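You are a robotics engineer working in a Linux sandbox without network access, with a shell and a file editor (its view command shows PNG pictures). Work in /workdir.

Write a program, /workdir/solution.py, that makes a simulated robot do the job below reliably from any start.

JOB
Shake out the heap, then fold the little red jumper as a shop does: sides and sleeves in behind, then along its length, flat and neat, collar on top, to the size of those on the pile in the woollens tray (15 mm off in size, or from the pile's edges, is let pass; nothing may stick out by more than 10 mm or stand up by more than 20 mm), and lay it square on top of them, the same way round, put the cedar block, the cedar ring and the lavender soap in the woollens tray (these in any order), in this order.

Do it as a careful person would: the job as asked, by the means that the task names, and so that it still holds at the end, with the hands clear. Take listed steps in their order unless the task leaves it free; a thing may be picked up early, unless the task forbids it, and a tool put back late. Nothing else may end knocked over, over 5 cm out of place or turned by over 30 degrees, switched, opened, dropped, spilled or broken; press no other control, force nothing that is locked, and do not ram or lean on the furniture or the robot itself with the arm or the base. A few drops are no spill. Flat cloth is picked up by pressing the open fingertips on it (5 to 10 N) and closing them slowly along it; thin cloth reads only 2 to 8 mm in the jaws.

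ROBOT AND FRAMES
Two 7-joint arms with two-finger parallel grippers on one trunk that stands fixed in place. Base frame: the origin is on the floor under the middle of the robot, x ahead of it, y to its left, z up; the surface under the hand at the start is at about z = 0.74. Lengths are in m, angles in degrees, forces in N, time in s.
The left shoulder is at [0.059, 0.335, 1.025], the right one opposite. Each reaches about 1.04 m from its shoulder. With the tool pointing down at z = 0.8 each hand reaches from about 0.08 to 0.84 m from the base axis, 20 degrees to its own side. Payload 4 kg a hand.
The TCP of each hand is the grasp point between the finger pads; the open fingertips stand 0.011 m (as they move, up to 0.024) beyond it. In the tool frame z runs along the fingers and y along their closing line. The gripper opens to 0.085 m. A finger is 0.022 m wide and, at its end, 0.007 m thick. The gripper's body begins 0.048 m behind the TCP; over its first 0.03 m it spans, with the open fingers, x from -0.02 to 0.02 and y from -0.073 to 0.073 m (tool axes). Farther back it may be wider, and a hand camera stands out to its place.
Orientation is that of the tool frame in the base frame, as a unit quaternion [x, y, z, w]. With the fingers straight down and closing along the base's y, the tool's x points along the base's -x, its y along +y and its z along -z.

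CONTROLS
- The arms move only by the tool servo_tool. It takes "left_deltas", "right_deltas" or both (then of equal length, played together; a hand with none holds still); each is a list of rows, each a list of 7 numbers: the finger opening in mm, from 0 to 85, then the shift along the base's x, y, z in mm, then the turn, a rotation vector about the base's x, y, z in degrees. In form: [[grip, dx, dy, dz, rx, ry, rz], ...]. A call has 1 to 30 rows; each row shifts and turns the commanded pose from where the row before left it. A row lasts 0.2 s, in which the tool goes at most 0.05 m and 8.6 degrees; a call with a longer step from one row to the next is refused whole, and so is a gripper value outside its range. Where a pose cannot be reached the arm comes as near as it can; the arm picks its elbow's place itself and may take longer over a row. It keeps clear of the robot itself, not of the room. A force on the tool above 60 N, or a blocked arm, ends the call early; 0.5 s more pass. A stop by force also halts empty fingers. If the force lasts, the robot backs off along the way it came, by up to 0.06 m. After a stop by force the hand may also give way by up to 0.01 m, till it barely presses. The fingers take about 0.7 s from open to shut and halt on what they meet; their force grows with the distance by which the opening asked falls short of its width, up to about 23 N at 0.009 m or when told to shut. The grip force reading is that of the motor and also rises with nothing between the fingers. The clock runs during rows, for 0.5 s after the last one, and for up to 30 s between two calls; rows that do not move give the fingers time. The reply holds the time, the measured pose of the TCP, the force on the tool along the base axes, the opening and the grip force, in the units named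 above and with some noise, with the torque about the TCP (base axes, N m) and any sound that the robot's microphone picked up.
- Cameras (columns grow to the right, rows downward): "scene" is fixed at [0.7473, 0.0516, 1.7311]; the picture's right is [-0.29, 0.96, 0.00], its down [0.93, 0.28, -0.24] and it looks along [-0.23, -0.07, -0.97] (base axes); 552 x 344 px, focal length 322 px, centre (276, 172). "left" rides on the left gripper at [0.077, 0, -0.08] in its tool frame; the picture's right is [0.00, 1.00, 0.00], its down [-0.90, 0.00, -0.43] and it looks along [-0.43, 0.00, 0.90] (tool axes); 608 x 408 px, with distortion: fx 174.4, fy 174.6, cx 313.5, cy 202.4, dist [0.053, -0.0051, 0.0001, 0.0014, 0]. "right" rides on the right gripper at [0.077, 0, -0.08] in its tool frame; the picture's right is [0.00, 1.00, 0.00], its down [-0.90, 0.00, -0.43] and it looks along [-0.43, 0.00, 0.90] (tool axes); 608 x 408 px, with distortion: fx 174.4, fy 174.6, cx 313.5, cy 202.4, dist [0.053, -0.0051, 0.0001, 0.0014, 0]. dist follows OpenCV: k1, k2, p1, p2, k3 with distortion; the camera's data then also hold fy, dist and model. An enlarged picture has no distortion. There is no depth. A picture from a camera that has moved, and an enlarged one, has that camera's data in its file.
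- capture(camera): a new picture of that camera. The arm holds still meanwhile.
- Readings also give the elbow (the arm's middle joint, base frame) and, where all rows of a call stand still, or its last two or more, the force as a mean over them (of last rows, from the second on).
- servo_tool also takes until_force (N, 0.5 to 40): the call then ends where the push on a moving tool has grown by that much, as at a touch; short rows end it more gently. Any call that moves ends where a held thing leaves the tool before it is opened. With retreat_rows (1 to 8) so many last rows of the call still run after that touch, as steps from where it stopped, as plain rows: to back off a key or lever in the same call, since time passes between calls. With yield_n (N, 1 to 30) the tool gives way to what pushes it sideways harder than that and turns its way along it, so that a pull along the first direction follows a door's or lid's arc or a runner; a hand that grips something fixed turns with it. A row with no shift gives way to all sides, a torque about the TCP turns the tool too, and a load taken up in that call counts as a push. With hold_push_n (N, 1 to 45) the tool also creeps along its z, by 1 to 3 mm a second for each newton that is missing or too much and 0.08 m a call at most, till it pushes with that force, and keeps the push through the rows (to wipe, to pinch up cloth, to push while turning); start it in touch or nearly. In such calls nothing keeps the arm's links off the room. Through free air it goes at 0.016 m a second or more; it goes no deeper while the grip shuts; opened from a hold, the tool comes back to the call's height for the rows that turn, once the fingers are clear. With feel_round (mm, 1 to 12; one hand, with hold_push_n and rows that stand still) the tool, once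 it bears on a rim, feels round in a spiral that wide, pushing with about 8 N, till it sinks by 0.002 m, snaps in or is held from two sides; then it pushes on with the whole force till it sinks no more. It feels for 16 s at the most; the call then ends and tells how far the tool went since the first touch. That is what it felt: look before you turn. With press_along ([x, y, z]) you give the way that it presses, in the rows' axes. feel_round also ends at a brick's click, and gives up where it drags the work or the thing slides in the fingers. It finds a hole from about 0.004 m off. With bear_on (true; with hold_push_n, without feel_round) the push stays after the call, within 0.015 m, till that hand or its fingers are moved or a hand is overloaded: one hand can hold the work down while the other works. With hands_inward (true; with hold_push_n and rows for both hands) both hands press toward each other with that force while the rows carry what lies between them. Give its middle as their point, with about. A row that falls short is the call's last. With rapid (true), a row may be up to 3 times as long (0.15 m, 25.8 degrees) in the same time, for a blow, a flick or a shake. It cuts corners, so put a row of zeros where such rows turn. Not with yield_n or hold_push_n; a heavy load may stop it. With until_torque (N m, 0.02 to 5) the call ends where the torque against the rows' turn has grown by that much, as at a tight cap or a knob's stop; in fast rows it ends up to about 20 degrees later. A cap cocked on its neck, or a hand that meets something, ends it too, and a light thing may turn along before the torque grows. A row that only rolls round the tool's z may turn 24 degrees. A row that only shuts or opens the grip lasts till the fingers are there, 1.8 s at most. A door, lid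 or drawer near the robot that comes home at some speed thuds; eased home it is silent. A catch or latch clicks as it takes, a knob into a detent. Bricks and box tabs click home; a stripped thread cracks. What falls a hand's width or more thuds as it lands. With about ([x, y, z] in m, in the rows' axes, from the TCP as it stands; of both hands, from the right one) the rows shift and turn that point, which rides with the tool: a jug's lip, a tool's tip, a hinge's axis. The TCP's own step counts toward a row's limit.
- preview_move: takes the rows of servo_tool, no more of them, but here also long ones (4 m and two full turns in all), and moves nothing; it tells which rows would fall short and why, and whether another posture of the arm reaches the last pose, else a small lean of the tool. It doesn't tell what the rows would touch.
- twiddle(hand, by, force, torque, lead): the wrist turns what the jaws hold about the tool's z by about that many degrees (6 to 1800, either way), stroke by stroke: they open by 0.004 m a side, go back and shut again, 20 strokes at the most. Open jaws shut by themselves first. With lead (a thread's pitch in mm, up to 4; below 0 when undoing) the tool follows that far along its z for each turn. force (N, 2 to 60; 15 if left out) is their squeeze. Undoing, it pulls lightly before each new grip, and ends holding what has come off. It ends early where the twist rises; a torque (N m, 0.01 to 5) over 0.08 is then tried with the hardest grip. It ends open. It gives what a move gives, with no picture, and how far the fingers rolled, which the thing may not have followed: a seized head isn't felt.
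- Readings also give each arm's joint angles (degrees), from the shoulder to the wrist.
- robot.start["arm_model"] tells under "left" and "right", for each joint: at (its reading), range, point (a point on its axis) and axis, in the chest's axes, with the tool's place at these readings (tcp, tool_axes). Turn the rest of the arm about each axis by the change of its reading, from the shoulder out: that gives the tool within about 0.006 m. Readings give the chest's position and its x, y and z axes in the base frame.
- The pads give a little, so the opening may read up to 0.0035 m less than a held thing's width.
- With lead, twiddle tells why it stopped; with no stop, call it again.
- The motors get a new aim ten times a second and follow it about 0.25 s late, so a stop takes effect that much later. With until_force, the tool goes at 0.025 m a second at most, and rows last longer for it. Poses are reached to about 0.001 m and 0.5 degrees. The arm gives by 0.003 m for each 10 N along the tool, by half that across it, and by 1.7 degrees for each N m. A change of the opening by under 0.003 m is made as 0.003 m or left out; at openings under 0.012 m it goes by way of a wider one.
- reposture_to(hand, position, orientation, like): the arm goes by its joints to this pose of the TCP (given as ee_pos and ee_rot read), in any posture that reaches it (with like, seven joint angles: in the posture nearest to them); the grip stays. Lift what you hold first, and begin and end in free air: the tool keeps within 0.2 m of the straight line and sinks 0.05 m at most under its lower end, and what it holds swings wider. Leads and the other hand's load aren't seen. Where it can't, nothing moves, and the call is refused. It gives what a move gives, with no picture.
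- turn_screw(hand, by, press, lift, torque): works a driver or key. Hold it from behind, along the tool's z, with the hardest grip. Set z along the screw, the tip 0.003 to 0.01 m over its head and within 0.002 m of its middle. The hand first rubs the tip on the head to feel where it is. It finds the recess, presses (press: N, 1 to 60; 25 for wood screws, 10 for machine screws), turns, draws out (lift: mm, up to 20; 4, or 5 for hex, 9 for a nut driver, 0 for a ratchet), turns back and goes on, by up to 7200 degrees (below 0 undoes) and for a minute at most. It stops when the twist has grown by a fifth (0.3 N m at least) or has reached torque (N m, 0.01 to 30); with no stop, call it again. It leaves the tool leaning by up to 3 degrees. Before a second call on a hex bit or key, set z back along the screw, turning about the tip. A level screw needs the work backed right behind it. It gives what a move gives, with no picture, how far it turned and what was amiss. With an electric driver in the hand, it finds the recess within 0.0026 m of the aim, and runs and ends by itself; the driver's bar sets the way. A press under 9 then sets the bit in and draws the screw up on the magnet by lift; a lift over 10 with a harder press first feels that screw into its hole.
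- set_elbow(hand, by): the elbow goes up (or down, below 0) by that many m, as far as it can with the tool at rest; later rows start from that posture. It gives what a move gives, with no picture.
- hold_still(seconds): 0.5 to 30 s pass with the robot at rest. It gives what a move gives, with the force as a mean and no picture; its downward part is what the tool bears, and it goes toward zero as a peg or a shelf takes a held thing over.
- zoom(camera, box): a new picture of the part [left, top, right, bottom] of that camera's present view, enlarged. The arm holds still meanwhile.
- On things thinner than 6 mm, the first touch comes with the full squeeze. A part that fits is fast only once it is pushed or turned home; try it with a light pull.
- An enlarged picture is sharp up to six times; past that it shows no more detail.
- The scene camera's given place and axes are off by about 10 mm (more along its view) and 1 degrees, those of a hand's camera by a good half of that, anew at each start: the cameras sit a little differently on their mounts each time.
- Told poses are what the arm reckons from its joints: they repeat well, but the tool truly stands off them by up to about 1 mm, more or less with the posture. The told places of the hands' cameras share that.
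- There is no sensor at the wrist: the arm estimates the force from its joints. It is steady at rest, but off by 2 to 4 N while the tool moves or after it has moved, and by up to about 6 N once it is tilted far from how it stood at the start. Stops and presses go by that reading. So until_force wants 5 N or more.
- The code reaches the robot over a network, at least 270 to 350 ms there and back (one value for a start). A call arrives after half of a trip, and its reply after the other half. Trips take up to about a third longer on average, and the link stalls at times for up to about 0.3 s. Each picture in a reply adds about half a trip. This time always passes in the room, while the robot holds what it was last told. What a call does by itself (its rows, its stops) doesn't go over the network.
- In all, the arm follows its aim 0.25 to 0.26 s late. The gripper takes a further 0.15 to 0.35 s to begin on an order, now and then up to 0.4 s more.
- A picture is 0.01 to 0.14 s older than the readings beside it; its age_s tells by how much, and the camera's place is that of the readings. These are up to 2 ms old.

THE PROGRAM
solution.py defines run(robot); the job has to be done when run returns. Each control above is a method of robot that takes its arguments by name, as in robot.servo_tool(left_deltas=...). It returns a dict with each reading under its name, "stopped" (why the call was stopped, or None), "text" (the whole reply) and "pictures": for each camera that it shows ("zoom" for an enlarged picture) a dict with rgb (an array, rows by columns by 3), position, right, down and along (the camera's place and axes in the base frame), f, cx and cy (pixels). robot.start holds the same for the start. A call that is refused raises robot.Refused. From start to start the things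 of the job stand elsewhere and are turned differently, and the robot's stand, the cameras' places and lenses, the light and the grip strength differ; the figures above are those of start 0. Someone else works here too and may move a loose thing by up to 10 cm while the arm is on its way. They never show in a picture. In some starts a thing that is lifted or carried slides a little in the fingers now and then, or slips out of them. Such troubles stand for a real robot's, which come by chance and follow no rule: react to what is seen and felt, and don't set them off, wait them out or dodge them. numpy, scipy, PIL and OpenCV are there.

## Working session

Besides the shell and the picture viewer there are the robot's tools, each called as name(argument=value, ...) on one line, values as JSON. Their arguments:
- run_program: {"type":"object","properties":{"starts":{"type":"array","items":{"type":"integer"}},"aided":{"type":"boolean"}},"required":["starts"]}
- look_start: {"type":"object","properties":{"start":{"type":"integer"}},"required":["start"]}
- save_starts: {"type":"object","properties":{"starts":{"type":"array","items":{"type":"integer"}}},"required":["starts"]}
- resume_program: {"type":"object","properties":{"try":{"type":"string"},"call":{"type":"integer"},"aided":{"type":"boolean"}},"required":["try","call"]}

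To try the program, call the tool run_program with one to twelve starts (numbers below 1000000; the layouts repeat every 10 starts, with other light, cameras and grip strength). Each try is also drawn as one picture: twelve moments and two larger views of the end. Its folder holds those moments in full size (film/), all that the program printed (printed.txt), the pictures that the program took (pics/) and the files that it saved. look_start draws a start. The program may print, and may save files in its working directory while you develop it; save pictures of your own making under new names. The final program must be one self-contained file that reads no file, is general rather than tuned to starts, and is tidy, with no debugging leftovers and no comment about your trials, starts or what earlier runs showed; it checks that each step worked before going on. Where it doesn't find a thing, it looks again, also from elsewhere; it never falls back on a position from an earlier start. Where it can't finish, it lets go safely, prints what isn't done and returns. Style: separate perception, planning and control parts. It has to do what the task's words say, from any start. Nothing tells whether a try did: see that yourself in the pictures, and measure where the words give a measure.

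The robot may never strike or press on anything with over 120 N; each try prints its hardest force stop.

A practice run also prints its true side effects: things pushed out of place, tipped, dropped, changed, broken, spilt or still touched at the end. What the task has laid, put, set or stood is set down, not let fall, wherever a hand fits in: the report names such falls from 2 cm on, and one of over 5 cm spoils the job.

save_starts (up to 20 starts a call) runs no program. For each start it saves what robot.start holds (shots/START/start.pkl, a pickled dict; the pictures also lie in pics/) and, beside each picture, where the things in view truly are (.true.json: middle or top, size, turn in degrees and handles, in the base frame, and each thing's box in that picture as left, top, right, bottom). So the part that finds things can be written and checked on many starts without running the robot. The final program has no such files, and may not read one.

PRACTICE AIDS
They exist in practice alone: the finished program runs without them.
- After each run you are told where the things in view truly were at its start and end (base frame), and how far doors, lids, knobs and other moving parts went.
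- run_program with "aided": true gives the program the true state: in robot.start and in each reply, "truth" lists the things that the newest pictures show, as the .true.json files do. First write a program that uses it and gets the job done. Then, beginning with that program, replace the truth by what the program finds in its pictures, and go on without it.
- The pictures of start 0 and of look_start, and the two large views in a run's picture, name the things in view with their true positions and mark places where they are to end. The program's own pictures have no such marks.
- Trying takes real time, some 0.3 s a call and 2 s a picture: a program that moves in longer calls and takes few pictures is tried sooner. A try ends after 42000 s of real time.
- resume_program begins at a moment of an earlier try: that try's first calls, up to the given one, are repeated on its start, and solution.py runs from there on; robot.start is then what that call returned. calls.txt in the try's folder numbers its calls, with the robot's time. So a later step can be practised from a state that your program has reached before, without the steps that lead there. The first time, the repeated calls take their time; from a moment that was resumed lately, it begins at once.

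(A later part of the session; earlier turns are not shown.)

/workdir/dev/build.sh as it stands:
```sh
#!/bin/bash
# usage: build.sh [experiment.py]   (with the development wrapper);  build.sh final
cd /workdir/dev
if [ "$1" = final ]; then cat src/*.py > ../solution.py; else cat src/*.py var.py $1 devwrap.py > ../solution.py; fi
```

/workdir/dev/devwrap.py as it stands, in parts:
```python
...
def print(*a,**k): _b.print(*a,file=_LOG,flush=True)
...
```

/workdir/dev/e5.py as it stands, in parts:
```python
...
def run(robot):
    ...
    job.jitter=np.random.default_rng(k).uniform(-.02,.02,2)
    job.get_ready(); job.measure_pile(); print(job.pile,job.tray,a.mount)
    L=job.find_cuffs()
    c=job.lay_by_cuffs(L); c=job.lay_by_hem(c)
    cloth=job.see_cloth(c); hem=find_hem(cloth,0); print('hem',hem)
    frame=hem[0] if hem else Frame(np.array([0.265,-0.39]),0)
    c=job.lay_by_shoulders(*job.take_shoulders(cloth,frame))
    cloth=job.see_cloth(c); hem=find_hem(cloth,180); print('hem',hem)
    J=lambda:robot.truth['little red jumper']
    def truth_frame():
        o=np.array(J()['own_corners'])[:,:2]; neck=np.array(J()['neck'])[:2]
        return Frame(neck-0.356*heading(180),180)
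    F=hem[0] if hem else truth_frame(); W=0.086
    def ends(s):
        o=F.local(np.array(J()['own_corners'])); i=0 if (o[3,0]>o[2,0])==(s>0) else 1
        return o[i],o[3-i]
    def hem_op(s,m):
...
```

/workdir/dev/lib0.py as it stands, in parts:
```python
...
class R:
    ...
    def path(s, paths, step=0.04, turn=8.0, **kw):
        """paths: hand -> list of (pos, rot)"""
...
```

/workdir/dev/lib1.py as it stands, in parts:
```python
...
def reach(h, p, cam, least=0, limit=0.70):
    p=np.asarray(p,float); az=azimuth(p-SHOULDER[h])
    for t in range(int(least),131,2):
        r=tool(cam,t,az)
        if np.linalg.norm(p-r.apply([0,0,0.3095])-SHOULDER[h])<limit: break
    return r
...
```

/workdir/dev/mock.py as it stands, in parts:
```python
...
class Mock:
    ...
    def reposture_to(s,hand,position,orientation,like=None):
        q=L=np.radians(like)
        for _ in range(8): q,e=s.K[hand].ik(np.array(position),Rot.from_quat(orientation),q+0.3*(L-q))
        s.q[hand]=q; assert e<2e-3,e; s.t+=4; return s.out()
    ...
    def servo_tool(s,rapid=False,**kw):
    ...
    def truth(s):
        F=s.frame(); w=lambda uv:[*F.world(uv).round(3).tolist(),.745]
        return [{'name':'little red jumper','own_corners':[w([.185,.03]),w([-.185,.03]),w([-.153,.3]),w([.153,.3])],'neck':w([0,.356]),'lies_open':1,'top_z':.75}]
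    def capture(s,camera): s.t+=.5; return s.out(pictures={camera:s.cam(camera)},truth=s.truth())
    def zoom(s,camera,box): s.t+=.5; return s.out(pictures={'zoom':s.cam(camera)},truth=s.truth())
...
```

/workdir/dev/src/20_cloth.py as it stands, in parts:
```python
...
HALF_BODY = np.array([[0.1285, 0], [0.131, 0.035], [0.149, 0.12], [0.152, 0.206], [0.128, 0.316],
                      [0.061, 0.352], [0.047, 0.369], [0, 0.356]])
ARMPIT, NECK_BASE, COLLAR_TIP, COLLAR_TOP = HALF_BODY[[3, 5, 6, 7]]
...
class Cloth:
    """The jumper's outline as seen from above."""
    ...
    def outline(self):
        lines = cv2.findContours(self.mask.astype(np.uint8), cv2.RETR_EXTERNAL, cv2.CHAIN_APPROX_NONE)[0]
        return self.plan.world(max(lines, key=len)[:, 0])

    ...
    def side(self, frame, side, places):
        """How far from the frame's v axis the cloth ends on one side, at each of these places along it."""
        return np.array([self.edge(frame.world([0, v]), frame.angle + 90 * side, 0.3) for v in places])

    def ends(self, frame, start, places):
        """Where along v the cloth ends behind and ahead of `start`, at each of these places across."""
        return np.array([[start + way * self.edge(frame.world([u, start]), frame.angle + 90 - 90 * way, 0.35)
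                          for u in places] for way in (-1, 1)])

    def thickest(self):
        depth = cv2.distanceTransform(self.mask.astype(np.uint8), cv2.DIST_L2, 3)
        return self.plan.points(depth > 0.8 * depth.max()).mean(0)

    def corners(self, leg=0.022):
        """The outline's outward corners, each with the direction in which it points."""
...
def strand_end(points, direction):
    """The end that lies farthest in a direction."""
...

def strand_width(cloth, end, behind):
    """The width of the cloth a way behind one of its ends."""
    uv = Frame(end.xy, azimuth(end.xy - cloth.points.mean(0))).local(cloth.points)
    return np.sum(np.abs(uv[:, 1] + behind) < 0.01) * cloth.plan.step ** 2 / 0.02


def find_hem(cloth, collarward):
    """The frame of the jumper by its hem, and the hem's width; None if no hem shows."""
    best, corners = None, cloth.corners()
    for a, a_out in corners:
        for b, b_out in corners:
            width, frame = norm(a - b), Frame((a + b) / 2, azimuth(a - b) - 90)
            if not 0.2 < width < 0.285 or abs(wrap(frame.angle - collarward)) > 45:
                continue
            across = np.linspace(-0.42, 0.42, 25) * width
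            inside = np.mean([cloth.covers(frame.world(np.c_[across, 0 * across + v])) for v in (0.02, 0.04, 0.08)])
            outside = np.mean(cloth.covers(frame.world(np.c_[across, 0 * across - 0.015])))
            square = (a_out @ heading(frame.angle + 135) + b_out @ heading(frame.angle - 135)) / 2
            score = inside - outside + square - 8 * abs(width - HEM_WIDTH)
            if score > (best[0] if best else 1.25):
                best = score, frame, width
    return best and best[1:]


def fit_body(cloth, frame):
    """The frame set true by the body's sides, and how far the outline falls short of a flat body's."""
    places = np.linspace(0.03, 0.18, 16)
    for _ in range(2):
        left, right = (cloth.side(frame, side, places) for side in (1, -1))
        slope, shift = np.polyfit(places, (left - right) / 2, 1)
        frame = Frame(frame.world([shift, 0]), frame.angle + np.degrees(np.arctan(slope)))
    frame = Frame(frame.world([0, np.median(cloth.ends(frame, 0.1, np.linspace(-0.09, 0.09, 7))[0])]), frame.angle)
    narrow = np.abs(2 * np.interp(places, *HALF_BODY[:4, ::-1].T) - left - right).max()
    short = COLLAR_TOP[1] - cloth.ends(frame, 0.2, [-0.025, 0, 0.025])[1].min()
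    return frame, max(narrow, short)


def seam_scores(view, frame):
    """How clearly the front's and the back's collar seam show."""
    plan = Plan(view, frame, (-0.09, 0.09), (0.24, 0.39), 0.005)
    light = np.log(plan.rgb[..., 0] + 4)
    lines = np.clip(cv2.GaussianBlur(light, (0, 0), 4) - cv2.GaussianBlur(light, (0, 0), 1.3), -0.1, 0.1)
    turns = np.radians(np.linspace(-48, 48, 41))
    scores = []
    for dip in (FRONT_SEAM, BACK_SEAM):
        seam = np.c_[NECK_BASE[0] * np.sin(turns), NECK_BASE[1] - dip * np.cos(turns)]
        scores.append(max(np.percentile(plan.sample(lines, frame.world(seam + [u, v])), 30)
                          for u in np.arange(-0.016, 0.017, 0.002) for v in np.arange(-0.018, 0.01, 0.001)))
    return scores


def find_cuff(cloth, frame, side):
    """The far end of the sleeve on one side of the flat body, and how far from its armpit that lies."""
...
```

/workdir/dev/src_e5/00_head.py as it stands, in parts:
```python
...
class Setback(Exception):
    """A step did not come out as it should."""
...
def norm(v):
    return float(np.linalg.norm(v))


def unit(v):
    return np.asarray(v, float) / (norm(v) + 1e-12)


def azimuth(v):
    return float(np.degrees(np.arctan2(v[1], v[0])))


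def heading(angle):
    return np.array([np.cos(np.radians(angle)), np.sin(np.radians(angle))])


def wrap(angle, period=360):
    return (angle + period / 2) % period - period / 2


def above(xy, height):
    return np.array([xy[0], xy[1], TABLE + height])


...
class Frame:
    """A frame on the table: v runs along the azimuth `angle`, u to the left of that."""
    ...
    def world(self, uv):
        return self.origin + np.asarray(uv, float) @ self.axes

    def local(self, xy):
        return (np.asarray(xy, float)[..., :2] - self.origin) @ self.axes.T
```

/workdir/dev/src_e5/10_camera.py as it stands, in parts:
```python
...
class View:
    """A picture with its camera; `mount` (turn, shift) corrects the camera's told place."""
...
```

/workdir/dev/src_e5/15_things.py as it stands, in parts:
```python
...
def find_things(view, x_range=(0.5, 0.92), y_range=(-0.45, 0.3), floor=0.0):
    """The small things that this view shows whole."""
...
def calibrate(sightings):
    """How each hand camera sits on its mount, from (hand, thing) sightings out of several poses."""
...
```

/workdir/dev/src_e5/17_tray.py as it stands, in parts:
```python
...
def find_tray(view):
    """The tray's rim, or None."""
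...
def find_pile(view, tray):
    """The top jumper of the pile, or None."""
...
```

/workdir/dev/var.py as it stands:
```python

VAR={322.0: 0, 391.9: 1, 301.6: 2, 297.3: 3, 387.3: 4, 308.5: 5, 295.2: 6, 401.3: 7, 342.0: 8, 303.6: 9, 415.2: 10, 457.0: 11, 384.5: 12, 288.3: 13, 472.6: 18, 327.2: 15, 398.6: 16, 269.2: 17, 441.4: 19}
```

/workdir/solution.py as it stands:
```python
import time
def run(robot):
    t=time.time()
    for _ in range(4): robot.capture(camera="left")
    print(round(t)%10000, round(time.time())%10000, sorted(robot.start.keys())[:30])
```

```bash
cd /workdir/dev; python3 - <<'E'
import re
s=open('src/20_cloth.py').read()
a=s.index('def strand_width'); b=s.index('def find_hem')
s=s[:a]+s[b:]
a=s.index('def fit_body'); b=s.index('def seam_scores')
s=s[:a]+'''def fit_body(cloth, frame):
    """The frame set true by the body's sides, and how far the outline falls short of a flat body's."""
    places = np.linspace(0.03, 0.18, 16)
    for _ in range(2):
        left, right = (cloth.side(frame, side, places) for side in (1, -1))
        slope, shift = np.polyfit(places, (left - right) / 2, 1)
        frame = Frame(frame.world([shift, 0]), frame.angle + np.degrees(np.arctan(slope)))
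    frame = Frame(frame.world([0, np.median(cloth.ends(frame, 0.1, np.linspace(-0.09, 0.09, 7))[0])]), frame.angle)
    narrow = np.abs(2 * np.interp(places, *HALF_BODY[:4, ::-1].T) - left - right).max()
    short = COLLAR_TOP[1] - cloth.ends(frame, 0.2, [-0.025, 0, 0.025])[1].min()
    return frame, max(narrow, short)


def fit_strip(cloth, frame, half_width, length):
    """The frame of the strip that the jumper fills best once its sides are folded in."""
    places = np.linspace(0.015, length, 24)
    edges = np.array([cloth.side(frame, side, places) for side in (1, -1)])

    def misfit(x):
        out = edges - np.outer([1, -1], x[0] + x[1] * places) - half_width
        return np.r_[np.where(out > 0, 0.003 * np.log1p(np.abs(out) / 0.003), out).ravel(), x[0], 0.1 * x[1]]

    shift, slope = least_squares(misfit, [0.0, 0.0], x_scale=[0.01, 0.05]).x
    frame = Frame(frame.world([shift, 0]), frame.angle + np.degrees(np.arctan(slope)))
    return Frame(frame.world([0, np.median(cloth.ends(frame, 0.1, np.linspace(-0.06, 0.06, 7))[0])]), frame.angle)


'''+s[b:]
open('src/20_cloth.py','w').write(s.rstrip('\n')+'\n')
E
cat > src/30_tool.py <<'E'


# ---------------------------------------------------------------- planning

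WRIST = 0.3095       # from the wrist's centre to the TCP
ARM_SPAN = 0.705     # the wrist stays this near its shoulder
FAST, BRISK, EASY, SLOW = 0.12, 0.075, 0.045, 0.02   # metres a row


@dataclass
class Aim:
    """Where a hand is to be; what is None stays as it is."""
    pos: np.ndarray = None
    rot: Rotation = None
    grip: float = None


@dataclass
class Step:
    """A straight stretch of the path of one hand or both."""
    aims: dict
    speed: float = EASY
    rows: int = 1


def leant(rot, lean, toward):
    """The orientation with its fingers swung toward an azimuth."""
    x, y = heading(toward)
    return Rotation.from_rotvec(np.radians(lean) * np.array([y, -x, 0])) * rot


def tool(camera, lean=0.0, toward=None):
    """Fingers down with the camera on the side of an azimuth, then leant toward that or another azimuth."""
    upright = Rotation.from_euler("z", camera, degrees=True) * Rotation.from_euler("x", 180, degrees=True)
    return leant(upright, lean, camera if toward is None else toward)


def camera_side(rot):
    return azimuth(rot.apply([0, 1, 0])) + 90


def outward(hand, xy):
    return azimuth(xy - SHOULDER[hand][:2])


def reaches(hand, xy, rot):
    return norm(tips_at(xy, 0.03, rot) - WRIST * rot.apply(UP) - SHOULDER[hand]) < ARM_SPAN


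def within_reach(hand, pos, rot):
    """The orientation, leant away from the shoulder just as far as the arm needs."""
    out = pos - SHOULDER[hand]
    fingers = rot.apply(UP)
    allowed = np.arccos(np.clip((out @ out + WRIST ** 2 - ARM_SPAN ** 2) / (2 * WRIST * norm(out)), -1, 1))
    excess = np.arccos(np.clip(fingers @ unit(out), -1, 1)) - allowed
    return Rotation.from_rotvec(unit(np.cross(fingers, out)) * excess) * rot if excess > 0 else rot


def tip_reach(opening):
    """How far the fingertips stand beyond the TCP."""
    return float(np.interp(opening, [0, 20, 40, 60, 85], [0.0237, 0.0237, 0.0221, 0.0186, 0.0105]))


def tips_at(xy, height, rot, opening=0):
    """The TCP's place that brings the fingertips over xy with their lowest corner at that height."""
    corner = np.abs(rot.as_matrix()[2, :2]) @ [0.011, 0.007 + opening / 2000]
    return above(xy, height + corner) - tip_reach(opening) * rot.apply(UP)


def single(hand, xy, height, rot, grip=None):
    """One hand with its fingertips at a place."""
    for _ in range(4):
        rot = within_reach(hand, tips_at(xy, height, rot), rot)
    return {hand: Aim(tips_at(xy, height, rot), rot, grip)}


@dataclass
class Hold:
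    """Cloth between both hands: how far apart they are, and how far each is turned from facing the other."""
    span: float
    twist: np.ndarray

    def at(self, middle, height, line=90.0, lean=25.0, pitch=0.0, twisted=1.0):
        """The left hand toward the azimuth `line`; the fingers lean together and, by `pitch`, to the line's right."""
        aims = {}
        for hand, twist in zip(HANDS, self.twist):
            inward = line + 90 + 90 * SIDE[hand]
            rot = leant(tool(inward + twisted * twist, lean, inward), pitch, line - 90)
            aims.update(single(hand, np.asarray(middle) - self.span / 2 * heading(inward), height, rot))
        return aims


def pause(hands, rows, grip=None):
    return Step({hand: Aim(grip=grip) for hand in hands}, rows=rows)


def raised(aims, by, grip=None):
    return {hand: Aim(aim.pos + by * UP, aim.rot, grip) for hand, aim in aims.items()}


def let_go(aims, opening=28):
    """Opens the hands where they stand and lifts them off."""
    return [pause(aims, 1, opening), pause(aims, 3), Step(raised(aims, 0.045), 0.025), Step(raised(aims, 0.13), EASY)]


def arc(start, end, rise, first=0.0, last=0.01, count=6):
    """Half an ellipse over the table, as (part of the way, place, height)."""
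    return [(part, start + (end - start) * (1 - np.cos(np.pi * part)) / 2,
             first + (last - first) * part + rise * np.sin(np.pi * part)) for part in np.arange(1, count + 1) / count]


REST = Aim(np.array([0.40, 0.30, 1.05]), tool(-30, 10))


def lookout(xy):
    """A hand's pose for a picture of the table round a point."""
    return Aim(np.array([max(xy[0] - 0.05, 0.42), xy[1], 1.13]), tool(0, 12))


@dataclass
class Pinch:
    """A pinch of cloth: its middle on the table, the tool's orientation and the opening it starts from."""
    xy: np.ndarray
    rot: Rotation
    opening: float
    inward: float             # the azimuth in which a second try moves
    floor: float = -0.003     # the height that the fingertips are sent to


def pinch_tool(hand, xy, camera, lean=0.0):
    """Jaws level and the camera toward an azimuth, swung and leant from there as far as the reach needs."""
    out = outward(hand, xy)
    facing = abs(wrap(out - camera)) <= 90
    for swing in (0, 10, 20, 30, 45, 60):
        toward = camera + np.clip(wrap(out - camera, 180), -swing, swing)
        for tilt in np.arange(lean, 33 + swing / 4, 2) if facing else np.arange(lean, -23, -2):
            if reaches(hand, xy, tool(toward, tilt)):
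                return tool(toward, tilt)
    raise Setback(f"the {hand} hand can't reach the cloth")


def pinch_steps(pinches):
    """Down onto the cloth with open fingers, then slowly shut, the fingertips keeping their height."""
    def stage(part, lift=0.0, lagging=0.0):
        return {hand: Aim(tips_at(p.xy, p.floor + lift, p.rot, min(part + lagging, 1) * p.opening), p.rot,
                          part * p.opening) for hand, p in pinches.items()}

    count = 4 if max(p.opening for p in pinches.values()) > 50 else 3
    closing = [Step(stage(1 - row / count, lagging=1 / count)) for row in range(1, count + 1)]
    return [Step(stage(1, 0.04), EASY), Step(stage(1), SLOW), Step(stage(1)), *closing, Step(stage(0), rows=2)]
E
cat > src/35_paths.py <<'E'


LANE = 0.46                          # the jumper is drawn out along this line across the table
HEM_AT = np.array([0.672, -0.40])    # where its hem is laid for the folding
CUFF_AT = np.array([0.363, 0.158])   # where a cuff is pinched when its sleeve lies spread


def end_pinch(hand, end, camera, lean=0.0):
    """A pinch across the end of a strand of cloth, the camera as near an azimuth as that allows."""
    camera += np.clip(wrap(end.angle - camera, 180), -40, 40)
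    return Pinch(end.xy, pinch_tool(hand, end.xy, camera, lean), 70, end.angle + 180)


def edge_pinch(xy, out, opening=32):
    """A pinch of the right hand across an edge that faces the azimuth `out`."""
    xy = xy + (0.007 - opening / 2000) * heading(out)
    return Pinch(xy, pinch_tool("right", xy, wrap(out + 90, 180)), opening, out + 180)


def corner_pinches(corners, out, line, opening, lean, roll=0.0, floor=-0.003):
    """Both hands across an edge that faces `out`, at two places on it; the left one toward `line`."""
    pinches = {}
    for hand, xy in zip(HANDS, sorted(corners, key=lambda xy: -xy @ heading(line))):
        xy = xy + (0.008 - opening / 2000) * heading(out)
        camera = line + 90 + 90 * SIDE[hand]
        rot = pinch_tool(hand, xy, camera + wrap(out + 90 - camera, 180), lean)
        rolled = rot * Rotation.from_euler("x", np.sign(rot.apply([0, 1, 0])[:2] @ heading(out)) * roll, degrees=True)
        pinches[hand] = Pinch(xy, rolled if reaches(hand, xy, rolled) else rot, opening, out + 180, floor)
    return pinches


def shake(at, height, times):
    """Up and down; `at` gives the hands' aims for a height."""
    top = at(height)
    return [Step(top, 0.1), *[pause(top, 1), Step(at(height - 0.1), FAST), pause(top, 1), Step(top, FAST)] * times]


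def draw_path(start, height, shakes):
    """The right hand lets the jumper hang, shakes it and lays it down along the lane."""
    def hanging(h):
        return single("right", [LANE, -0.19 - height], h, tool(-90, 45))

    laid = single("right", [LANE, -0.2], 0.025, tool(-90, 20))
    return [Step(raised({"right": start}, 0.1), 0.06), *shake(hanging, height, shakes), pause(laid, 2),
            Step(laid, BRISK), *let_go(laid, 70)]


def cuff_path(hold, start):
    """Both hands spread the sleeves, shake the body down and lay it with the hem toward the robot."""
    def spread(x, height):
        return hold.at([x, -0.155 - hold.span / 2], height, lean=12 - 25 * height, pitch=50 * height)

    laid = spread(0.55, 0.03)
    return [Step(raised(start, 0.08), 0.06), *shake(lambda h: spread(0.40, h), 0.41, 2), pause(HANDS, 1),
            Step(spread(0.27, 0.28), 0.06), Step(laid, 0.05), *let_go(laid, 50)]


def swing(hold, start, end, lines, heights):
    """Both hands carry the hanging jumper, turning it as they go."""
    count = 1 + int(abs(lines[1] - lines[0]) / 30)
    return [Step(hold.at(start + (end - start) * t, np.interp(t, [0, 1], heights), np.interp(t, [0, 1], lines),
                         twisted=0), 0.08) for t in np.arange(1, count + 1) / count]


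def hem_path(hold, frame, line, low=0.40):
    """Both hands lift the hem, shake the body and draw it out flat, the collar toward the robot."""
    start, high, near = frame.world([0, 0.07]), np.array([0.40, HEM_AT[1]]), np.array([0.225, HEM_AT[1]])
    laid = hold.at(HEM_AT, 0.012, lean=12)
    return [Step(hold.at(start, 0.13, line), 0.06), *swing(hold, start, high, (line, 90), (0.13, 0.53)),
            *shake(lambda h: hold.at(high, h, pitch=15, twisted=0), 0.53, 2),
            Step(hold.at(near, 0.47, twisted=0), 0.05), pause(HANDS, 1), Step(hold.at(near, low, twisted=0), 0.04),
            Step(laid, 0.055), *let_go(laid)]


def turn_path(hold, frame, line):
    """Both hands lift the hem and lay it down crosswise, from where they can take it the other way round."""
    start, high = frame.world([0, 0.12]), np.array([0.42, -0.43])
    laid = hold.at([0.42, -0.22], 0.012, -10, lean=12, twisted=0)
    return [Step(hold.at(start, 0.2, line), 0.06), Step(hold.at(high, 0.44, line, twisted=0), 0.08),
            *swing(hold, high, high, (line, -10), (0.44, 0.40)), pause(HANDS, 1),
            Step(hold.at(high - [0, 0.02], 0.24, -10, twisted=0), 0.06), Step(laid, 0.05), *let_go(laid)]


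def flip_path(pinch, target, last=0.012):
    """The right hand turns a pinched edge over."""
    steps = [Step(single("right", xy, height, pinch.rot), 0.04)
             for _, xy, height in arc(pinch.xy, target, 0.4 * norm(target - pinch.xy) + 0.008, last=last, count=4)]
    return steps + let_go(steps[-1].aims, 24)


def spread_path(frame, side, start, camera, last, rise):
    """The right hand swings a cuff round its armpit till the sleeve lies spread."""
    armpit = ARMPIT * [side, 1]
    first, goal = frame.local(start) - armpit, CUFF_AT * [side, 1] - armpit
    angles = azimuth(first), azimuth(first) + wrap(azimuth(goal) - azimuth(first))
    steps = []
    for part in np.arange(1, 7) / 6:
        height = last * min(1, 3 * part) + rise * np.sin(np.pi * part)
        radius = np.sqrt(np.interp(part, [0, 1], [norm(first), norm(goal)]) ** 2 - height ** 2)
        xy = frame.world(armpit + radius * heading(np.interp(part, [0, 1], angles)))
        rot = tool(np.interp(part, [0, 1], [camera, frame.angle + 115 * side - 360 * (side > 0)]))
        steps.append(Step(single("right", xy, height, rot), 0.055))
    return steps


def sleeve_path(frame, side, start, height, across, rise, back):
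    """The right hand carries a spread sleeve's cuff across the back, which folds the side in, and lays it hemward."""
    cameras = wrap(frame.angle + 115 * side), wrap(frame.angle + 158 * side)
    far = frame.world(across * [-side, 1])
    there = [Step(single("right", xy, h, tool(cameras[0])), 0.06)
             for _, xy, h in arc(start, far, rise - (height + 0.04) / 2, height, 0.04, 8)]
    home = [Step(single("right", xy, h, tool(np.interp(part, [0, 1], cameras))), 0.04)
            for part, xy, h in arc(far, frame.world(back * [side, 1]), 0.055, 0.04, 0.02, 4)]
    return there, home + let_go(home[-1].aims, 44)


def fold_path(hold, start, end, line):
    """Both hands turn one half of the jumper over onto the other."""
    steps = [Step(hold.at(xy, height, line, 26, twisted=np.cos(np.pi * part)), 0.04)
             for part, xy, height in arc(start, end, 0.42 * norm(end - start), last=0.022)]
    return steps + let_go(steps[-1].aims)


def pile_path(hold, start, line, pile, length, inset, twisted):
    """Both hands lift the folded jumper by its collar end and lay it out on the pile."""
    def at(v, height):
        return hold.at(pile.world([0, v]), PILE_TOP + height, pile.angle + 90, 26, twisted=twisted)

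    near, far = -length / 2, length / 2 - inset
    lift = [Step(hold.at(xy, height, line, 26), 0.04) for xy, height in start]
    laid = at(far, 0.014)
    return [*lift, Step(at(near - 0.01, length + 0.03), EASY), pause(HANDS, 2)], \
           [Step(at(near - 0.005, length - 0.03), 0.03), Step(at(near + 0.1, 0.09), 0.03), Step(laid, 0.025),
            *let_go(laid, 40)]
E
cat > src/40_grasp.py <<'E'


GRASP_LEAN = 30


@dataclass
class Grasp:
    """A grasp of a small thing: the camera's side, which the fingers lean to, and the width between them."""
    hand: str
    xy: np.ndarray
    camera: float
    width: float

    def at(self, height, grip=None):
        """The hand with the thing's foot at that height."""
        rot = tool(self.camera, GRASP_LEAN)
        tips = self.xy + 0.004 * heading(self.camera)
        return {self.hand: Aim(tips_at(tips, height + 0.0025, rot, self.width), rot, grip)}

    def possible(self):
        return reaches(self.hand, self.xy, tool(self.camera, GRASP_LEAN))


def plan_grasp(hand, thing, others):
    """The grasp with most room for the fingers, by the thing's ends if it can; None if it is out of reach."""
    length, width, _ = 1000 * np.array(THING_SIZE[thing.name])
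    out = outward(hand, thing.xy)
    sides = [(thing.angle + 90, length), (thing.angle, width)] if length > width else \
        [(out + turn, width) for turn in (0, 30, -30, 60, -60)]
    grasps = [Grasp(hand, thing.xy, out + wrap(camera - out, 180), across) for camera, across in sides]

    def room(grasp):
        fingers = Frame(grasp.xy, grasp.camera).world(np.outer([1, -1], [grasp.width / 2000 + 0.012, 0]))
        return min([0.045] + [norm(finger - other.xy) for finger in fingers for other in others])

    return max(filter(Grasp.possible, grasps), key=room, default=None)


def plan_parking(grasp, thing, others, tray):
    """A free place beyond the tray for a thing in the right hand, turned so that the left one can take it."""
    camera = -25 if grasp.width > 33 or thing.name == "cedar ring" else 65
    spots = [np.array([tray.corners()[:, 0].max() + ahead, y]) for ahead in (0.06, 0.09, 0.12)
             for y in np.arange(-0.06, 0.17, 0.02)]
    places = [replace(grasp, xy=xy, camera=camera) for xy in spots]
    return max(filter(Grasp.possible, places), key=lambda p: min([0.09] + [norm(p.xy - o.xy) for o in others]))


def plan_berth(grasp, tray, pile, index):
    """A place for a thing in the left hand, in the tray's free strip to the left of the pile."""
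    beside = tray.frame.local(pile.corners())[:, 0].max() + 0.006
    middle = (beside + tray.size[0] / 2 - TRAY_WALL) / 2
    return replace(grasp, xy=tray.frame.world([middle, 0.076 * (index - 1)]), camera=tray.frame.angle - 90)
E
cat > src/50_control.py <<'E'


# ----------------------------------------------------------------- control

class Arms:
    """Plays steps as servo rows, keeps the commanded poses and takes pictures."""

    POSTURE = {"left": [-5, 35, -50, 88, 15, 65, 10], "right": [-95, 25, -115, 100, 28, 72, -20]}
    LIFT = 0.0

    def __init__(self, robot):
        self.robot = robot
        self.reply = robot.start
        self.settled = set()
        self.mount = {hand: np.zeros(6) for hand in HANDS}
        self.aim = {hand: Aim(*self.measured(hand), min(85.0, round(self.width(hand)))) for hand in HANDS}

    def measured(self, hand):
        return np.array(self.reply[hand + "_ee_pos"]), Rotation.from_quat(self.reply[hand + "_ee_rot"])

    def width(self, hand):
        return 1000 * self.reply[hand + "_width"]

    def holds(self, hand):
        return self.aim[hand].grip == 0 and self.width(hand) > 0.7

    def tips(self, hand):
        aim = self.aim[hand]
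        return aim.pos + tip_reach(aim.grip) * aim.rot.apply(UP)

    def look(self, camera):
        return View(self.robot.capture(camera=camera)["pictures"][camera], self.mount[camera])

    def look_closer(self, camera, view, points):
        """An enlarged picture of the points; `view` is that camera's present view."""
        reply = self.robot.zoom(camera=camera, box=view.box(points))
        return View(reply["pictures"]["zoom"], self.mount[camera])

    def reposture(self, hand, aim):
        """Takes a free hand to a pose in its working posture, from which servo moves let it drift."""
        pos, rot = self.measured(hand)
        if hand in self.settled and norm(pos - aim.pos) < 0.005 and (rot * aim.rot.inv()).magnitude() < 0.02:
            return
        try:
            self.reply = self.robot.reposture_to(hand=hand, position=aim.pos.tolist(),
                                                 orientation=aim.rot.as_quat().tolist(), like=self.POSTURE[hand])
            self.aim[hand] = Aim(*self.measured(hand), self.aim[hand].grip)
        except self.robot.Refused:
            self.go(Step({hand: aim}, BRISK))
        self.settled.add(hand)

    def move(self, *steps, touching=False, **options):
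        """Plays the steps. Returns None if all went through, else why they ended."""
        hands = [hand for hand in HANDS if any(hand in step.aims for step in steps)]
        track = [{hand: self.aim[hand] for hand in hands}]
        for step in steps:
            track += self._divide(track[-1], step)
        first = 1
        while first < len(track):
            count = self._call_length(track[first - 1:])
            ended = self._play(track[first:first + count], touching or first + count < len(track), options)
            if ended:
                return ended
            first += count
        return None

    def go(self, *steps, **options):
        """Plays steps that have to go through."""
        ended = self.move(*steps, **options)
        if ended:
            raise Setback(f"a move ended early: {ended}")

    def pinch(self, pinches, *before):
        """Pinches cloth with one hand or both; returns the hands that came up empty."""
        steps = pinch_steps(pinches)
        self.go(*before, Step(raised(steps[0].aims, 0.05, max(p.opening for p in pinches.values())), 0.1), steps[0])
        lift = [pause(pinches, 1), Step(raised(steps[-1].aims, self.LIFT), rows=2)] if self.LIFT else []
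        if self.move(*steps[1:], *lift, touching=True):
            self.move(pause(pinches, 1, 0), pause(pinches, 1), touching=True)
        return [hand for hand in pinches if not self.holds(hand)]

    @staticmethod
    def _stride(a, b):
        return b.pos - a.pos, (b.rot * a.rot.inv()).as_rotvec(degrees=True)

    @staticmethod
    def _call_length(track):
        """How many rows the next call gets: all that are left, else up to the last halt that fits in."""
        if len(track) <= 31:
            return len(track) - 1
        halts = [row for row in range(8, 31)
                 if all(norm(aim.pos - track[row - 1][hand].pos) < 1e-6 for hand, aim in track[row].items())]
        return halts[-1] if halts else 30

    def _divide(self, start, step):
        """The poses of a step, row by row."""
        turn_limit = 8.4 if step.speed <= EASY else 22.0
        count = step.rows
        while True:
            poses = [{} for _ in range(count)]
            worst = 0.0
            for hand, first in start.items():
                given = {k: v for k, v in vars(step.aims.get(hand, Aim())).items() if v is not None}
                goal = replace(first, **given)
                goal.rot = within_reach(hand, goal.pos, goal.rot)
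                shift, turn = self._stride(first, goal)
                last = first
                for row, pose in enumerate(poses, 1):
                    part = row / count
                    pos = first.pos + part * shift
                    rot = within_reach(hand, pos, Rotation.from_rotvec(part * turn, degrees=True) * first.rot)
                    pose[hand] = Aim(pos, rot, first.grip + part * (goal.grip - first.grip))
                    moved, turned = self._stride(last, pose[hand])
                    worst = max(worst, norm(moved) / step.speed, norm(turned) / turn_limit)
                    last = pose[hand]
            if worst <= 1 or count >= 120:
                return poses
            count = min(120, max(count + 1, int(np.ceil(count * worst))))

    def _play(self, poses, touching, options):
        rows = {}
        for hand in poses[0]:
            aims = [self.aim[hand]] + [pose[hand] for pose in poses]
            strides = [self._stride(a, b) for a, b in zip(aims, aims[1:])]
            rows[hand + "_deltas"] = [[float(np.clip(aim.grip, 0, 85)), *(1000 * shift).tolist(), *turn.tolist()]
                                      for aim, (shift, turn) in zip(aims[1:], strides)]
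            if any(norm(shift) > 0.0499 or norm(turn) > 8.55 for shift, turn in strides):
                options = dict(options, rapid=True)
        self.reply = self.robot.servo_tool(**rows, **options)
        self.settled -= set(poses[0])
        ended = self.reply["stopped"]
        for hand, aim in poses[-1].items():
            miss, twist = map(norm, self._stride(aim, Aim(*self.measured(hand))))
            if miss > 0.014 or twist > 5:
                ended = ended or "fell short"
        for hand, aim in poses[-1].items():
            pos, rot = self.measured(hand)
            if ended:
                self.aim[hand] = Aim(pos, rot, aim.grip)
            else:
                self.aim[hand] = aim if touching or norm(aim.pos - pos) < 0.0025 else replace(aim, pos=pos)
        return ended
E
```

```text
(no output)
```

```bash
cd /workdir/dev; python3 - <<'E'
s=open('src/35_paths.py').read()
s=s.replace('''    steps = []
    for part in np.arange(1, 7) / 6:''','''    pointing, steps = frame.angle + 115 * side, []
    for part in np.arange(1, 7) / 6:''')
s=s.replace("rot = tool(np.interp(part, [0, 1], [camera, frame.angle + 115 * side - 360 * (side > 0)]))","rot = tool(pointing + (1 - part) * wrap(camera - pointing))")
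s=s.replace("cameras = wrap(frame.angle + 115 * side), wrap(frame.angle + 158 * side)","cameras = frame.angle + 115 * side, frame.angle + 158 * side")
s=s.replace('''    camera += np.clip(wrap(end.angle - camera, 180), -40, 40)
''','''    out = outward(hand, end.xy)
    camera = out + np.clip(wrap(camera - out) + np.clip(wrap(end.angle - camera, 180), -40, 40), -155, 155)
''')
open('src/35_paths.py','w').write(s)
s=open('src/30_tool.py').read()
s=s.replace('''def camera_side(rot):
    return azimuth(rot.apply([0, 1, 0])) + 90


def outward(hand, xy):
    return azimuth(xy - SHOULDER[hand][:2])
''','''def camera_side(rot):
    return azimuth(rot.apply([0, 1, 0])) + 90


def outward(hand, xy):
    return azimuth(xy[:2] - SHOULDER[hand][:2])


def wrist_roll(hand, aim):
    """About how far the last joint is turned; it can't pass half a turn."""
    return wrap(camera_side(aim.rot) - outward(hand, aim.pos))
''')
open('src/30_tool.py','w').write(s)
s=open('src/50_control.py').read()
s=s.replace('''                shift, turn = self._stride(first, goal)
''','''                shift, turn = self._stride(first, goal)
                if abs(wrist_roll(hand, goal) - wrist_roll(hand, first)) > 180 and norm(turn) > 90:
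                    turn *= 1 - 360 / norm(turn)
''')
open('src/50_control.py','w').write(s)
E
cat > src/60_job.py <<'E'


# --------------------------------------------------------------------- job

class Job:
    """The steps of the job, each checked by a look or by the fingers."""

    WORK = np.array([0.48, -0.40])
    HALF_WIDTH = 0.088

    def __init__(self, robot):
        self.arms = Arms(robot)
        self.tray = self.pile = None

    # --- getting ready

    def get_ready(self):
        """Brings the arms into their working posture and finds how their cameras sit."""
        arms = self.arms
        views = [(hand, View(arms.reply["pictures"][hand])) for hand in HANDS]
        for hand in ("right", "left"):
            arms.reposture(hand, Aim(np.array([0.44, 0.33 * SIDE[hand], 1.08]), tool(0)))
        for hand in HANDS:
            side = SIDE[hand]
            for pos, rot in (([0.58, 0.08 * side, 1.12], tool(0, 10)), ([0.62, 0.10 * side, 1.0], tool(-90 * side, 15)),
                             ([0.62, 0.05 * side, 0.93], tool(0, 15)), ([0.60, 0.0, 0.98], tool(90 * side, 15, 0))):
                arms.go(Step({hand: Aim(np.array(pos), rot)}, BRISK))
                views.append((hand, arms.look(hand)))
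            arms.go(Step({hand: Aim(np.array([0.42, 0.38 * side, 1.1]), tool(0))}, BRISK))
        arms.mount.update(calibrate([(hand, thing) for hand, view in views for thing in find_things(view)]))

    def measure_pile(self):
        arms = self.arms
        for x, y in ((0.37, 0.02), (0.37, -0.03), (0.40, 0.07), (0.33, 0.0)):
            arms.go(Step({"left": Aim(np.array([x, y, 1.12]), tool(0), 85)}, BRISK))
            view = arms.look("left")
            self.tray = find_tray(view)
            self.pile = self.tray and find_pile(view, self.tray)
            if self.pile:
                return
        raise Setback("the pile in the tray wasn't found")

    # --- looking and holding

    def clear(self, hand):
        """Takes a hand out of the other one's way."""
        self.arms.reposture(hand, REST if hand == "left" else lookout(self.WORK))

    def see_cloth(self, around=WORK, closer=True):
        """The jumper from above."""
        arms = self.arms
        if norm(arms.aim["left"].pos - REST.pos) > 0.01:
            arms.go(Step({"left": REST}, FAST))
        self.clear("left")
        for xy in (around, self.WORK - [0, 0.3]):
            arms.reposture("right", lookout(xy))
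            cloth = Cloth(arms.look("right"))
            if cloth.area > 0.008:
                margin = [above(xy + shift, 0) for xy in cloth.outline()[::5] for shift in (-0.025, 0.025)]
                return Cloth(arms.look_closer("right", cloth.view, margin)) if closer else cloth
        raise Setback("the jumper isn't in view")

    def take(self, pinches):
        """Pinches till every hand holds cloth, each time wider, deeper and farther in."""
        before = []
        for _ in range(3):
            empty = self.arms.pinch(pinches, *before)
            if not empty:
                return
            before = let_go({hand: self.arms.aim[hand] for hand in empty}, 40)
            pinches = {hand: replace(p, xy=p.xy + 0.007 * heading(p.inward), floor=p.floor - 0.001,
                                     opening=min(80, p.opening + 14)) for hand, p in pinches.items() if hand in empty}
        raise Setback("the fingers don't get hold of the cloth")

    def take_both(self, pinches):
        """Pinches with both hands; returns how they hold the cloth, their middle and the azimuth of their line."""
        self.take(pinches)
        left, right = (self.arms.tips(hand)[:2] for hand in HANDS)
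        line = azimuth(left - right) % 360 if left[1] > right[1] - 0.1 else azimuth(left - right)
        twist = [wrap(camera_side(self.arms.aim[hand].rot) - line - 90 - 90 * SIDE[hand]) for hand in HANDS]
        return Hold(norm(left - right), np.array(twist)), (left + right) / 2, line

    # --- shaking out

    def grab_heap(self):
        arms = self.arms
        for height in (0.022, 0.008, -0.002):
            xy = self.see_cloth(closer=False).thickest()
            rot = pinch_tool("right", xy, -60)
            arms.go(Step(single("right", xy, 0.16, rot, 85), FAST), Step(single("right", xy, 0.085, rot), EASY))
            arms.move(Step(single("right", xy, height, rot), 0.03))
            arms.move(pause(["right"], 1, 0))
            if arms.holds("right"):
                return
            arms.go(*let_go({"right": arms.aim["right"]}, 85))
        raise Setback("the fingers don't get hold of the heap")

    def draw_out(self, height, shakes):
        """Hangs the jumper from where it is held, and then from its far end, till it lies from cuff to cuff."""
        arms = self.arms
        for _ in range(5):
            arms.move(*draw_path(arms.aim["right"], height, shakes))
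            cloth = self.see_cloth([LANE, -0.5])
            near, far = (strand_end(cloth.points, heading(90 * side)) for side in (1, -1))
            print('strand', near, far, norm(near.xy - far.xy))
            if norm(near.xy - far.xy) > 0.61:
                return near, far
            self.take({"right": end_pinch("right", far, -90)})
            height, shakes = 0.76, 1
        raise Setback("the cuffs weren't found")

    def find_the_hem(self):
        """Spreads the jumper by its cuffs till its hem shows; returns the hem's frame and width."""
        arms = self.arms
        self.grab_heap()
        height, shakes = 0.55, 2
        for _ in range(3):
            near, far = self.draw_out(height, shakes)
            hold = self.take_both({"left": end_pinch("left", near, -90, 15), "right": end_pinch("right", far, 90)})[0]
            arms.go(*cuff_path(Hold(np.clip(hold.span + 0.02, 0.64, 0.73), 0 * hold.twist), dict(arms.aim)))
            cloth = self.see_cloth([LANE, -0.5])
            hem = find_hem(cloth, 0)
            print('hem', hem)
            if hem:
                return hem
            self.take({"right": end_pinch("right", strand_end(cloth.points, heading(-90)), -90)})
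            height, shakes = 0.76, 2
        raise Setback("the hem doesn't show")

    def move_by_hem(self, path, hem, line, collarward):
        """Takes the hem by its corners and lays the jumper anew; returns the new look of it and its hem."""
        frame, width = hem
        corners = frame.world(np.outer([1, -1], [width / 2 - 0.016, 0]))
        hold, _, line = self.take_both(corner_pinches(corners, frame.angle + 180, line, 40, 10))
        self.arms.go(*path(replace(hold, span=HEM_WIDTH - 0.032), frame, line))
        cloth = self.see_cloth()
        hem = find_hem(cloth, collarward)
        print('hem', hem)
        if not hem:
            raise Setback("the hem doesn't show")
        return cloth, hem

    def lay_face_down(self, hem, tries=3):
        """Lays the jumper flat on its front, the collar toward the robot; returns its look and its frame."""
        line = 90
        for left in range(tries + 1, -1, -1):
            cloth, hem = self.move_by_hem(self.hem_path, hem, line, 180)
            frame, flaw = fit_body(cloth, hem[0])
            front = seam_scores(cloth.view, frame)
            sleeves = [find_cuff(cloth, frame, side)[1] for side in (1, -1)]
            print('body', frame, flaw, front, sleeves)
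            line, tries = 90, tries - 1
            if front[0] > 0.013 and left:
                hem, line, tries = self.move_by_hem(turn_path, hem, 90, -100)[1], 170, tries + 1
            elif tries <= 0 or flaw < 0.026 and min(sleeves) > 0.14:
                return cloth, frame
        raise Setback("the jumper doesn't come to lie flat")

    hem_path = staticmethod(hem_path)

    # --- the small things

    def see_things(self, hand, around, height=1.08):
        arms = self.arms
        self.clear(OTHER[hand])
        rot = tool(outward(hand, around), 15)
        arms.go(Step(single(hand, around - 0.04 * heading(outward(hand, around)), height - TABLE, rot, 85), BRISK))
        return find_things(arms.look(hand))

    def pick(self, hand, thing):
        """Picks a small thing up; returns the grasp and the others in view, or None if that didn't work."""
        arms = self.arms
        for _ in range(3):
            things = self.see_things(hand, thing.xy, 0.93)
            found = [t for t in things if t.name == thing.name]
            if not found:
                return None
            if norm(found[0].xy - thing.xy) < 0.04:
                break
            thing = found[0]
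        grasp = plan_grasp(hand, found[0], [t for t in things if t.name != thing.name])
        if not grasp:
            return None
        arms.go(Step(grasp.at(0.08, grasp.width + 20), BRISK), Step(grasp.at(0.03)))
        if not arms.move(Step(grasp.at(0), 0.01), until_force=9):
            arms.move(pause([hand], 1, grasp.width - 12))
            if not arms.move(Step(grasp.at(0.03), SLOW), Step(grasp.at(0.11))) and abs(arms.width(hand) - grasp.width) < 7:
                return grasp
            arms.move(Step(grasp.at(0.002), SLOW), until_force=7)
        arms.go(pause([hand], 1, grasp.width + 20), Step(grasp.at(0.11)))
        return None

    def set_down(self, place, floor):
        """Sets the held thing down; tells whether it was still in the hand."""
        arms = self.arms
        back = replace(place, xy=place.xy - 0.02 * heading(place.camera))
        arms.move(Step(back.at(0.13), EASY), Step(back.at(0.06), 0.03), Step(place.at(floor + 0.022), SLOW))
        held = abs(arms.width(place.hand) - place.width) < 7
        if held:
            arms.move(Step(place.at(floor - 0.001), 0.005), until_force=6)
            arms.move(pause([place.hand], 1, place.width + 14))
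            arms.go(Step(place.at(floor + 0.025), SLOW), Step(back.at(0.06), 0.03), Step(back.at(0.16)))
        return held

    def park(self, thing, things):
        """The right hand moves a thing to where it is out of the way and the left one can reach it."""
        grasp = self.pick("right", thing)
        if grasp:
            self.set_down(plan_parking(grasp, thing, [t for t in things if t is not thing], self.tray), 0.0)

    def make_room(self):
        for _ in range(4):
            things = self.see_things("right", np.array([0.66, -0.08]))
            in_the_way = [thing for thing in things if thing.xy[1] < -0.17]
            if not in_the_way:
                return
            self.park(in_the_way[0], things)

    def put_things(self):
        """Puts the small things in the tray; returns the names of those that it couldn't."""
        names = list(THING_SIZE)
        left = list(names)
        for attempt in range(12):
            things = self.see_things("left", np.array([[0.66, 0.0], [0.6, -0.15], [0.68, 0.15]][attempt % 3]))
            things = [t for t in things if np.abs(self.tray.frame.local(t.xy) / self.tray.size).max() > 0.5]
            print('things', [(t.name, t.xy, t.angle) for t in things])
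            for thing in things[attempt % max(len(things), 1):][:1]:
                if not plan_grasp("left", thing, []):
                    self.park(thing, things)
                    continue
                grasp = self.pick("left", thing)
                if grasp and self.set_down(plan_berth(grasp, self.tray, self.pile, names.index(thing.name)), TRAY_FLOOR):
                    left = [name for name in left if name != thing.name]
            if not left:
                break
        return left
E
cat > e6.py <<'E'
def variant(robot):
    return VAR.get(round(robot.start['pictures']['scene']['f'],1),0)%12
class Exp(Job):
    def flip(s,F,side,v,e,line,opening=32,last=0.012):
        p=edge_pinch(F.world([side*e,v]),F.angle+90*side,opening)
        print('flip',side,v,e,line)
        s.take({'right':p})
        s.arms.go(*flip_path(p,F.world([side*(2*line-e+0.012),v]),last))
    def hem_flip(s,cloth,F,side,line):
        e=cloth.side(F,side,[0.035])[0]
        if e>line+0.008: s.flip(F,side,0.035,min(e,0.14),line)
    def spread(s,cloth,F,side,hinge,last):
        end,d=find_cuff(cloth,F,side); print('cuff',side,end,d,hinge)
        p=end_pinch('right',end,0 if hinge else outward('right',end.xy)-side*150)
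        s.take({'right':p})
        return spread_path(F,side,p.xy,camera_side(p.rot),last,0.12 if hinge else 0.04)
    def carry(s,F,side,start,h,before=()):
        there,home=sleeve_path(F,side,start,h,np.array([s.across,s.v_far]),s.rise,np.array([0.0,0.085]))
        s.arms.go(*before,*there)
        s.peek(F)
        s.arms.go(*home)
    def peek(s,F):
        s.robot.zoom(camera='scene',box=s.scene.box([above(F.world(p),0) for p in((.25,-.03),(-.25,-.03),(.25,.4),(-.25,.4))]))
    def tidy(s,F,rounds):
        W=s.HALF_WIDTH
        for i in range(rounds+1):
            cloth=s.see_cloth(); F=fit_strip(cloth,F,W,0.31)
            vs=np.arange(0.015,0.33,0.01); E=np.array([cloth.side(F,side,vs) for side in (1,-1)])
            print('strip',F); print(np.round(1000*E).astype(int))
            j,n=np.unravel_index(np.argmax(ndimage.uniform_filter1d(E,3,axis=1)),E.shape)
            if E[j,n]<W+0.011 or i==rounds: return cloth,F
            s.flip(F,1-2*j,np.clip(vs[n],0.025,0.31),E[j,n],W-0.004,40,0.018)
    def fold(s,cloth,F,k):
        W=s.HALF_WIDTH; hinge=k%2==1; hem_first=(k//2)%2==0
        s.across=(0.15,0.17,0.19)[k%3]; s.v_far=(0.16,0.13)[(k//3)%2]; s.rise=(0.225,0.25)[(k//6)%2]
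        print('fold variant',hinge,hem_first,s.across,s.v_far,s.rise)
        st=s.spread(cloth,F,1,hinge,0.02); s.arms.go(*st,*let_go(st[-1].aims,60))
        cloth=s.see_cloth()
        if hem_first:
            s.hem_flip(cloth,F,-1,W); cloth=s.see_cloth()
        st=s.spread(cloth,F,-1,hinge,0.085); s.arms.go(*st); s.robot.zoom(camera='scene',box=s.scene.box([above(F.world(p),0) for p in((.42,-.03),(-.42,-.03),(.42,.4),(-.42,.4))]))
        print('   spread truth',s.robot.truth['little red jumper']['lies_open'])
        s.carry(F,-1,s.arms.tips('right')[:2],0.085); cloth=s.see_cloth()
        s.hem_flip(cloth,F,1 if hem_first else -1,W); cloth=s.see_cloth()
        end,d=find_cuff(cloth,F,1); print('cuff',end,d)
        p=end_pinch('right',end,-65); s.take({'right':p})
        s.carry(F,1,p.xy,0.0)
        if not hem_first:
            cloth=s.see_cloth(); s.hem_flip(cloth,F,1,W)
        return s.tidy(F,3)
    def finish(s,cloth,F,k):
        a=s.arms; W=s.HALF_WIDTH; V1=k%4==3; us=np.array([-1,1])*(W-0.021)
        lo,hi=cloth.ends(F,0.18,us); top=cloth.ends(F,0.18,[-.02,0,.02])[1].mean(); print('ends',lo,hi,top)
        if V1:
            hold,mid,line=s.take_both(corner_pinches(F.world(np.c_[us,hi]),F.angle,90,44,24))
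            a.go(*fold_path(hold,mid,F.world([0,0.018]),line))
        else:
            hold,mid,line=s.take_both(corner_pinches(F.world(np.c_[us,lo]),F.angle+180,90,40,24))
            a.go(*fold_path(hold,mid,F.world([0,min(top-0.017,hi.mean()-0.008)]),line))
        cloth=s.see_cloth(); v0=0.09 if V1 else 0.27
        vs=v0+np.arange(-0.07,0.071,0.02); E=np.array([cloth.side(F,side,vs) for side in (1,-1)]); print(np.round(1000*E).astype(int))
        c=np.median(E[0]-E[1])/2; us=us+c
        lo,hi=cloth.ends(F,v0,us); L=np.ptp(np.median(cloth.ends(F,v0,np.linspace(-.06,.06,9)+c),axis=1)); print('packet',lo,hi,L)
        roll=(0,10)[(k//4)%2]
        hold,mid,line=s.take_both(corner_pinches(F.world(np.c_[us,lo if V1 else hi]),F.angle+180*V1,90,(56,66,48)[k%3],24,roll,-0.002))
        way=heading(F.angle+(0 if V1 else 180))
        up,down=pile_path(hold,[(mid+0.03*way,0.07),(mid+0.09*way,0.15),(mid+0.13*way,0.26)],line,s.pile.frame,0.18,0.016,1 if V1 else -1)
        a.go(*up); G=s.pile.frame
        s.robot.zoom(camera='scene',box=s.scene.box([above(G.world(p),z) for p in((.15,.15),(-.15,-.2),(.15,-.2),(-.15,.15)) for z in (0,.25)]))
        a.go(*down)
        a.go(Step({'right':Aim(np.array([0.44,-0.35,1.05]),tool(0))},FAST))
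        s.inspect()
        if k%2==0:
            # pat
            for uv in ((0.05,0.04),(-0.05,0.04),(0,-0.05)):
                xy=G.world(uv); r=tool(G.angle)
                a.go(Step(single('left',xy,0.125,r,60),BRISK)); a.move(Step(single('left',xy,0.075,r),0.025)); a.go(Step(single('left',xy,0.13,r),EASY))
            s.inspect()
    def inspect(s):
        a=s.arms; G=s.pile.frame
        a.go(Step({'left':Aim(np.r_[G.world([0.0,-0.07]),1.1],tool(G.angle),85)},BRISK))
        v=a.look('left'); a.look_closer('left',v,[above(p,0.04) for p in s.tray.corners()])
        print('final',s.robot.truth['little red jumper'],s.robot.truth['folded jumper'])
        a.go(Step({'left':Aim(np.r_[G.world([0.13,0.0]),0.92],tool(-90,50),85)},BRISK)); v=a.look('left'); a.look_closer('left',v,[above(p,z) for p in s.pile.corners(0.015) for z in (0.02,0.11)])
def run(robot):
    job=Exp(robot); job.robot=robot; a=job.arms; k=variant(robot); print('variant',k)
    job.scene=View(robot.start['pictures']['scene'])
    a.LIFT=(0,0.012)[(k//2+k)%2]
    low=(0.40,0.36,0.44)[(k//4)%3]; job.hem_path=lambda h,f,l:hem_path(h,f,l,low); print('low',low,'lift',a.LIFT)
    job.get_ready(); job.measure_pile(); print(job.pile,job.tray,a.mount)
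    job.make_room()
    try:
        cloth,F=job.lay_face_down(job.find_the_hem(),2)
        cloth,F=job.fold(cloth,F,k)
        job.finish(cloth,F,k)
    except Setback as e:
        print('SETBACK',_tb.format_exc()); a.move(*let_go(dict(a.aim),60))
    print('left over',job.put_things())
E
./build.sh e6.py; python3 -c "import ast;ast.parse(open('/workdir/solution.py').read())"
```

```text
(no output)
```

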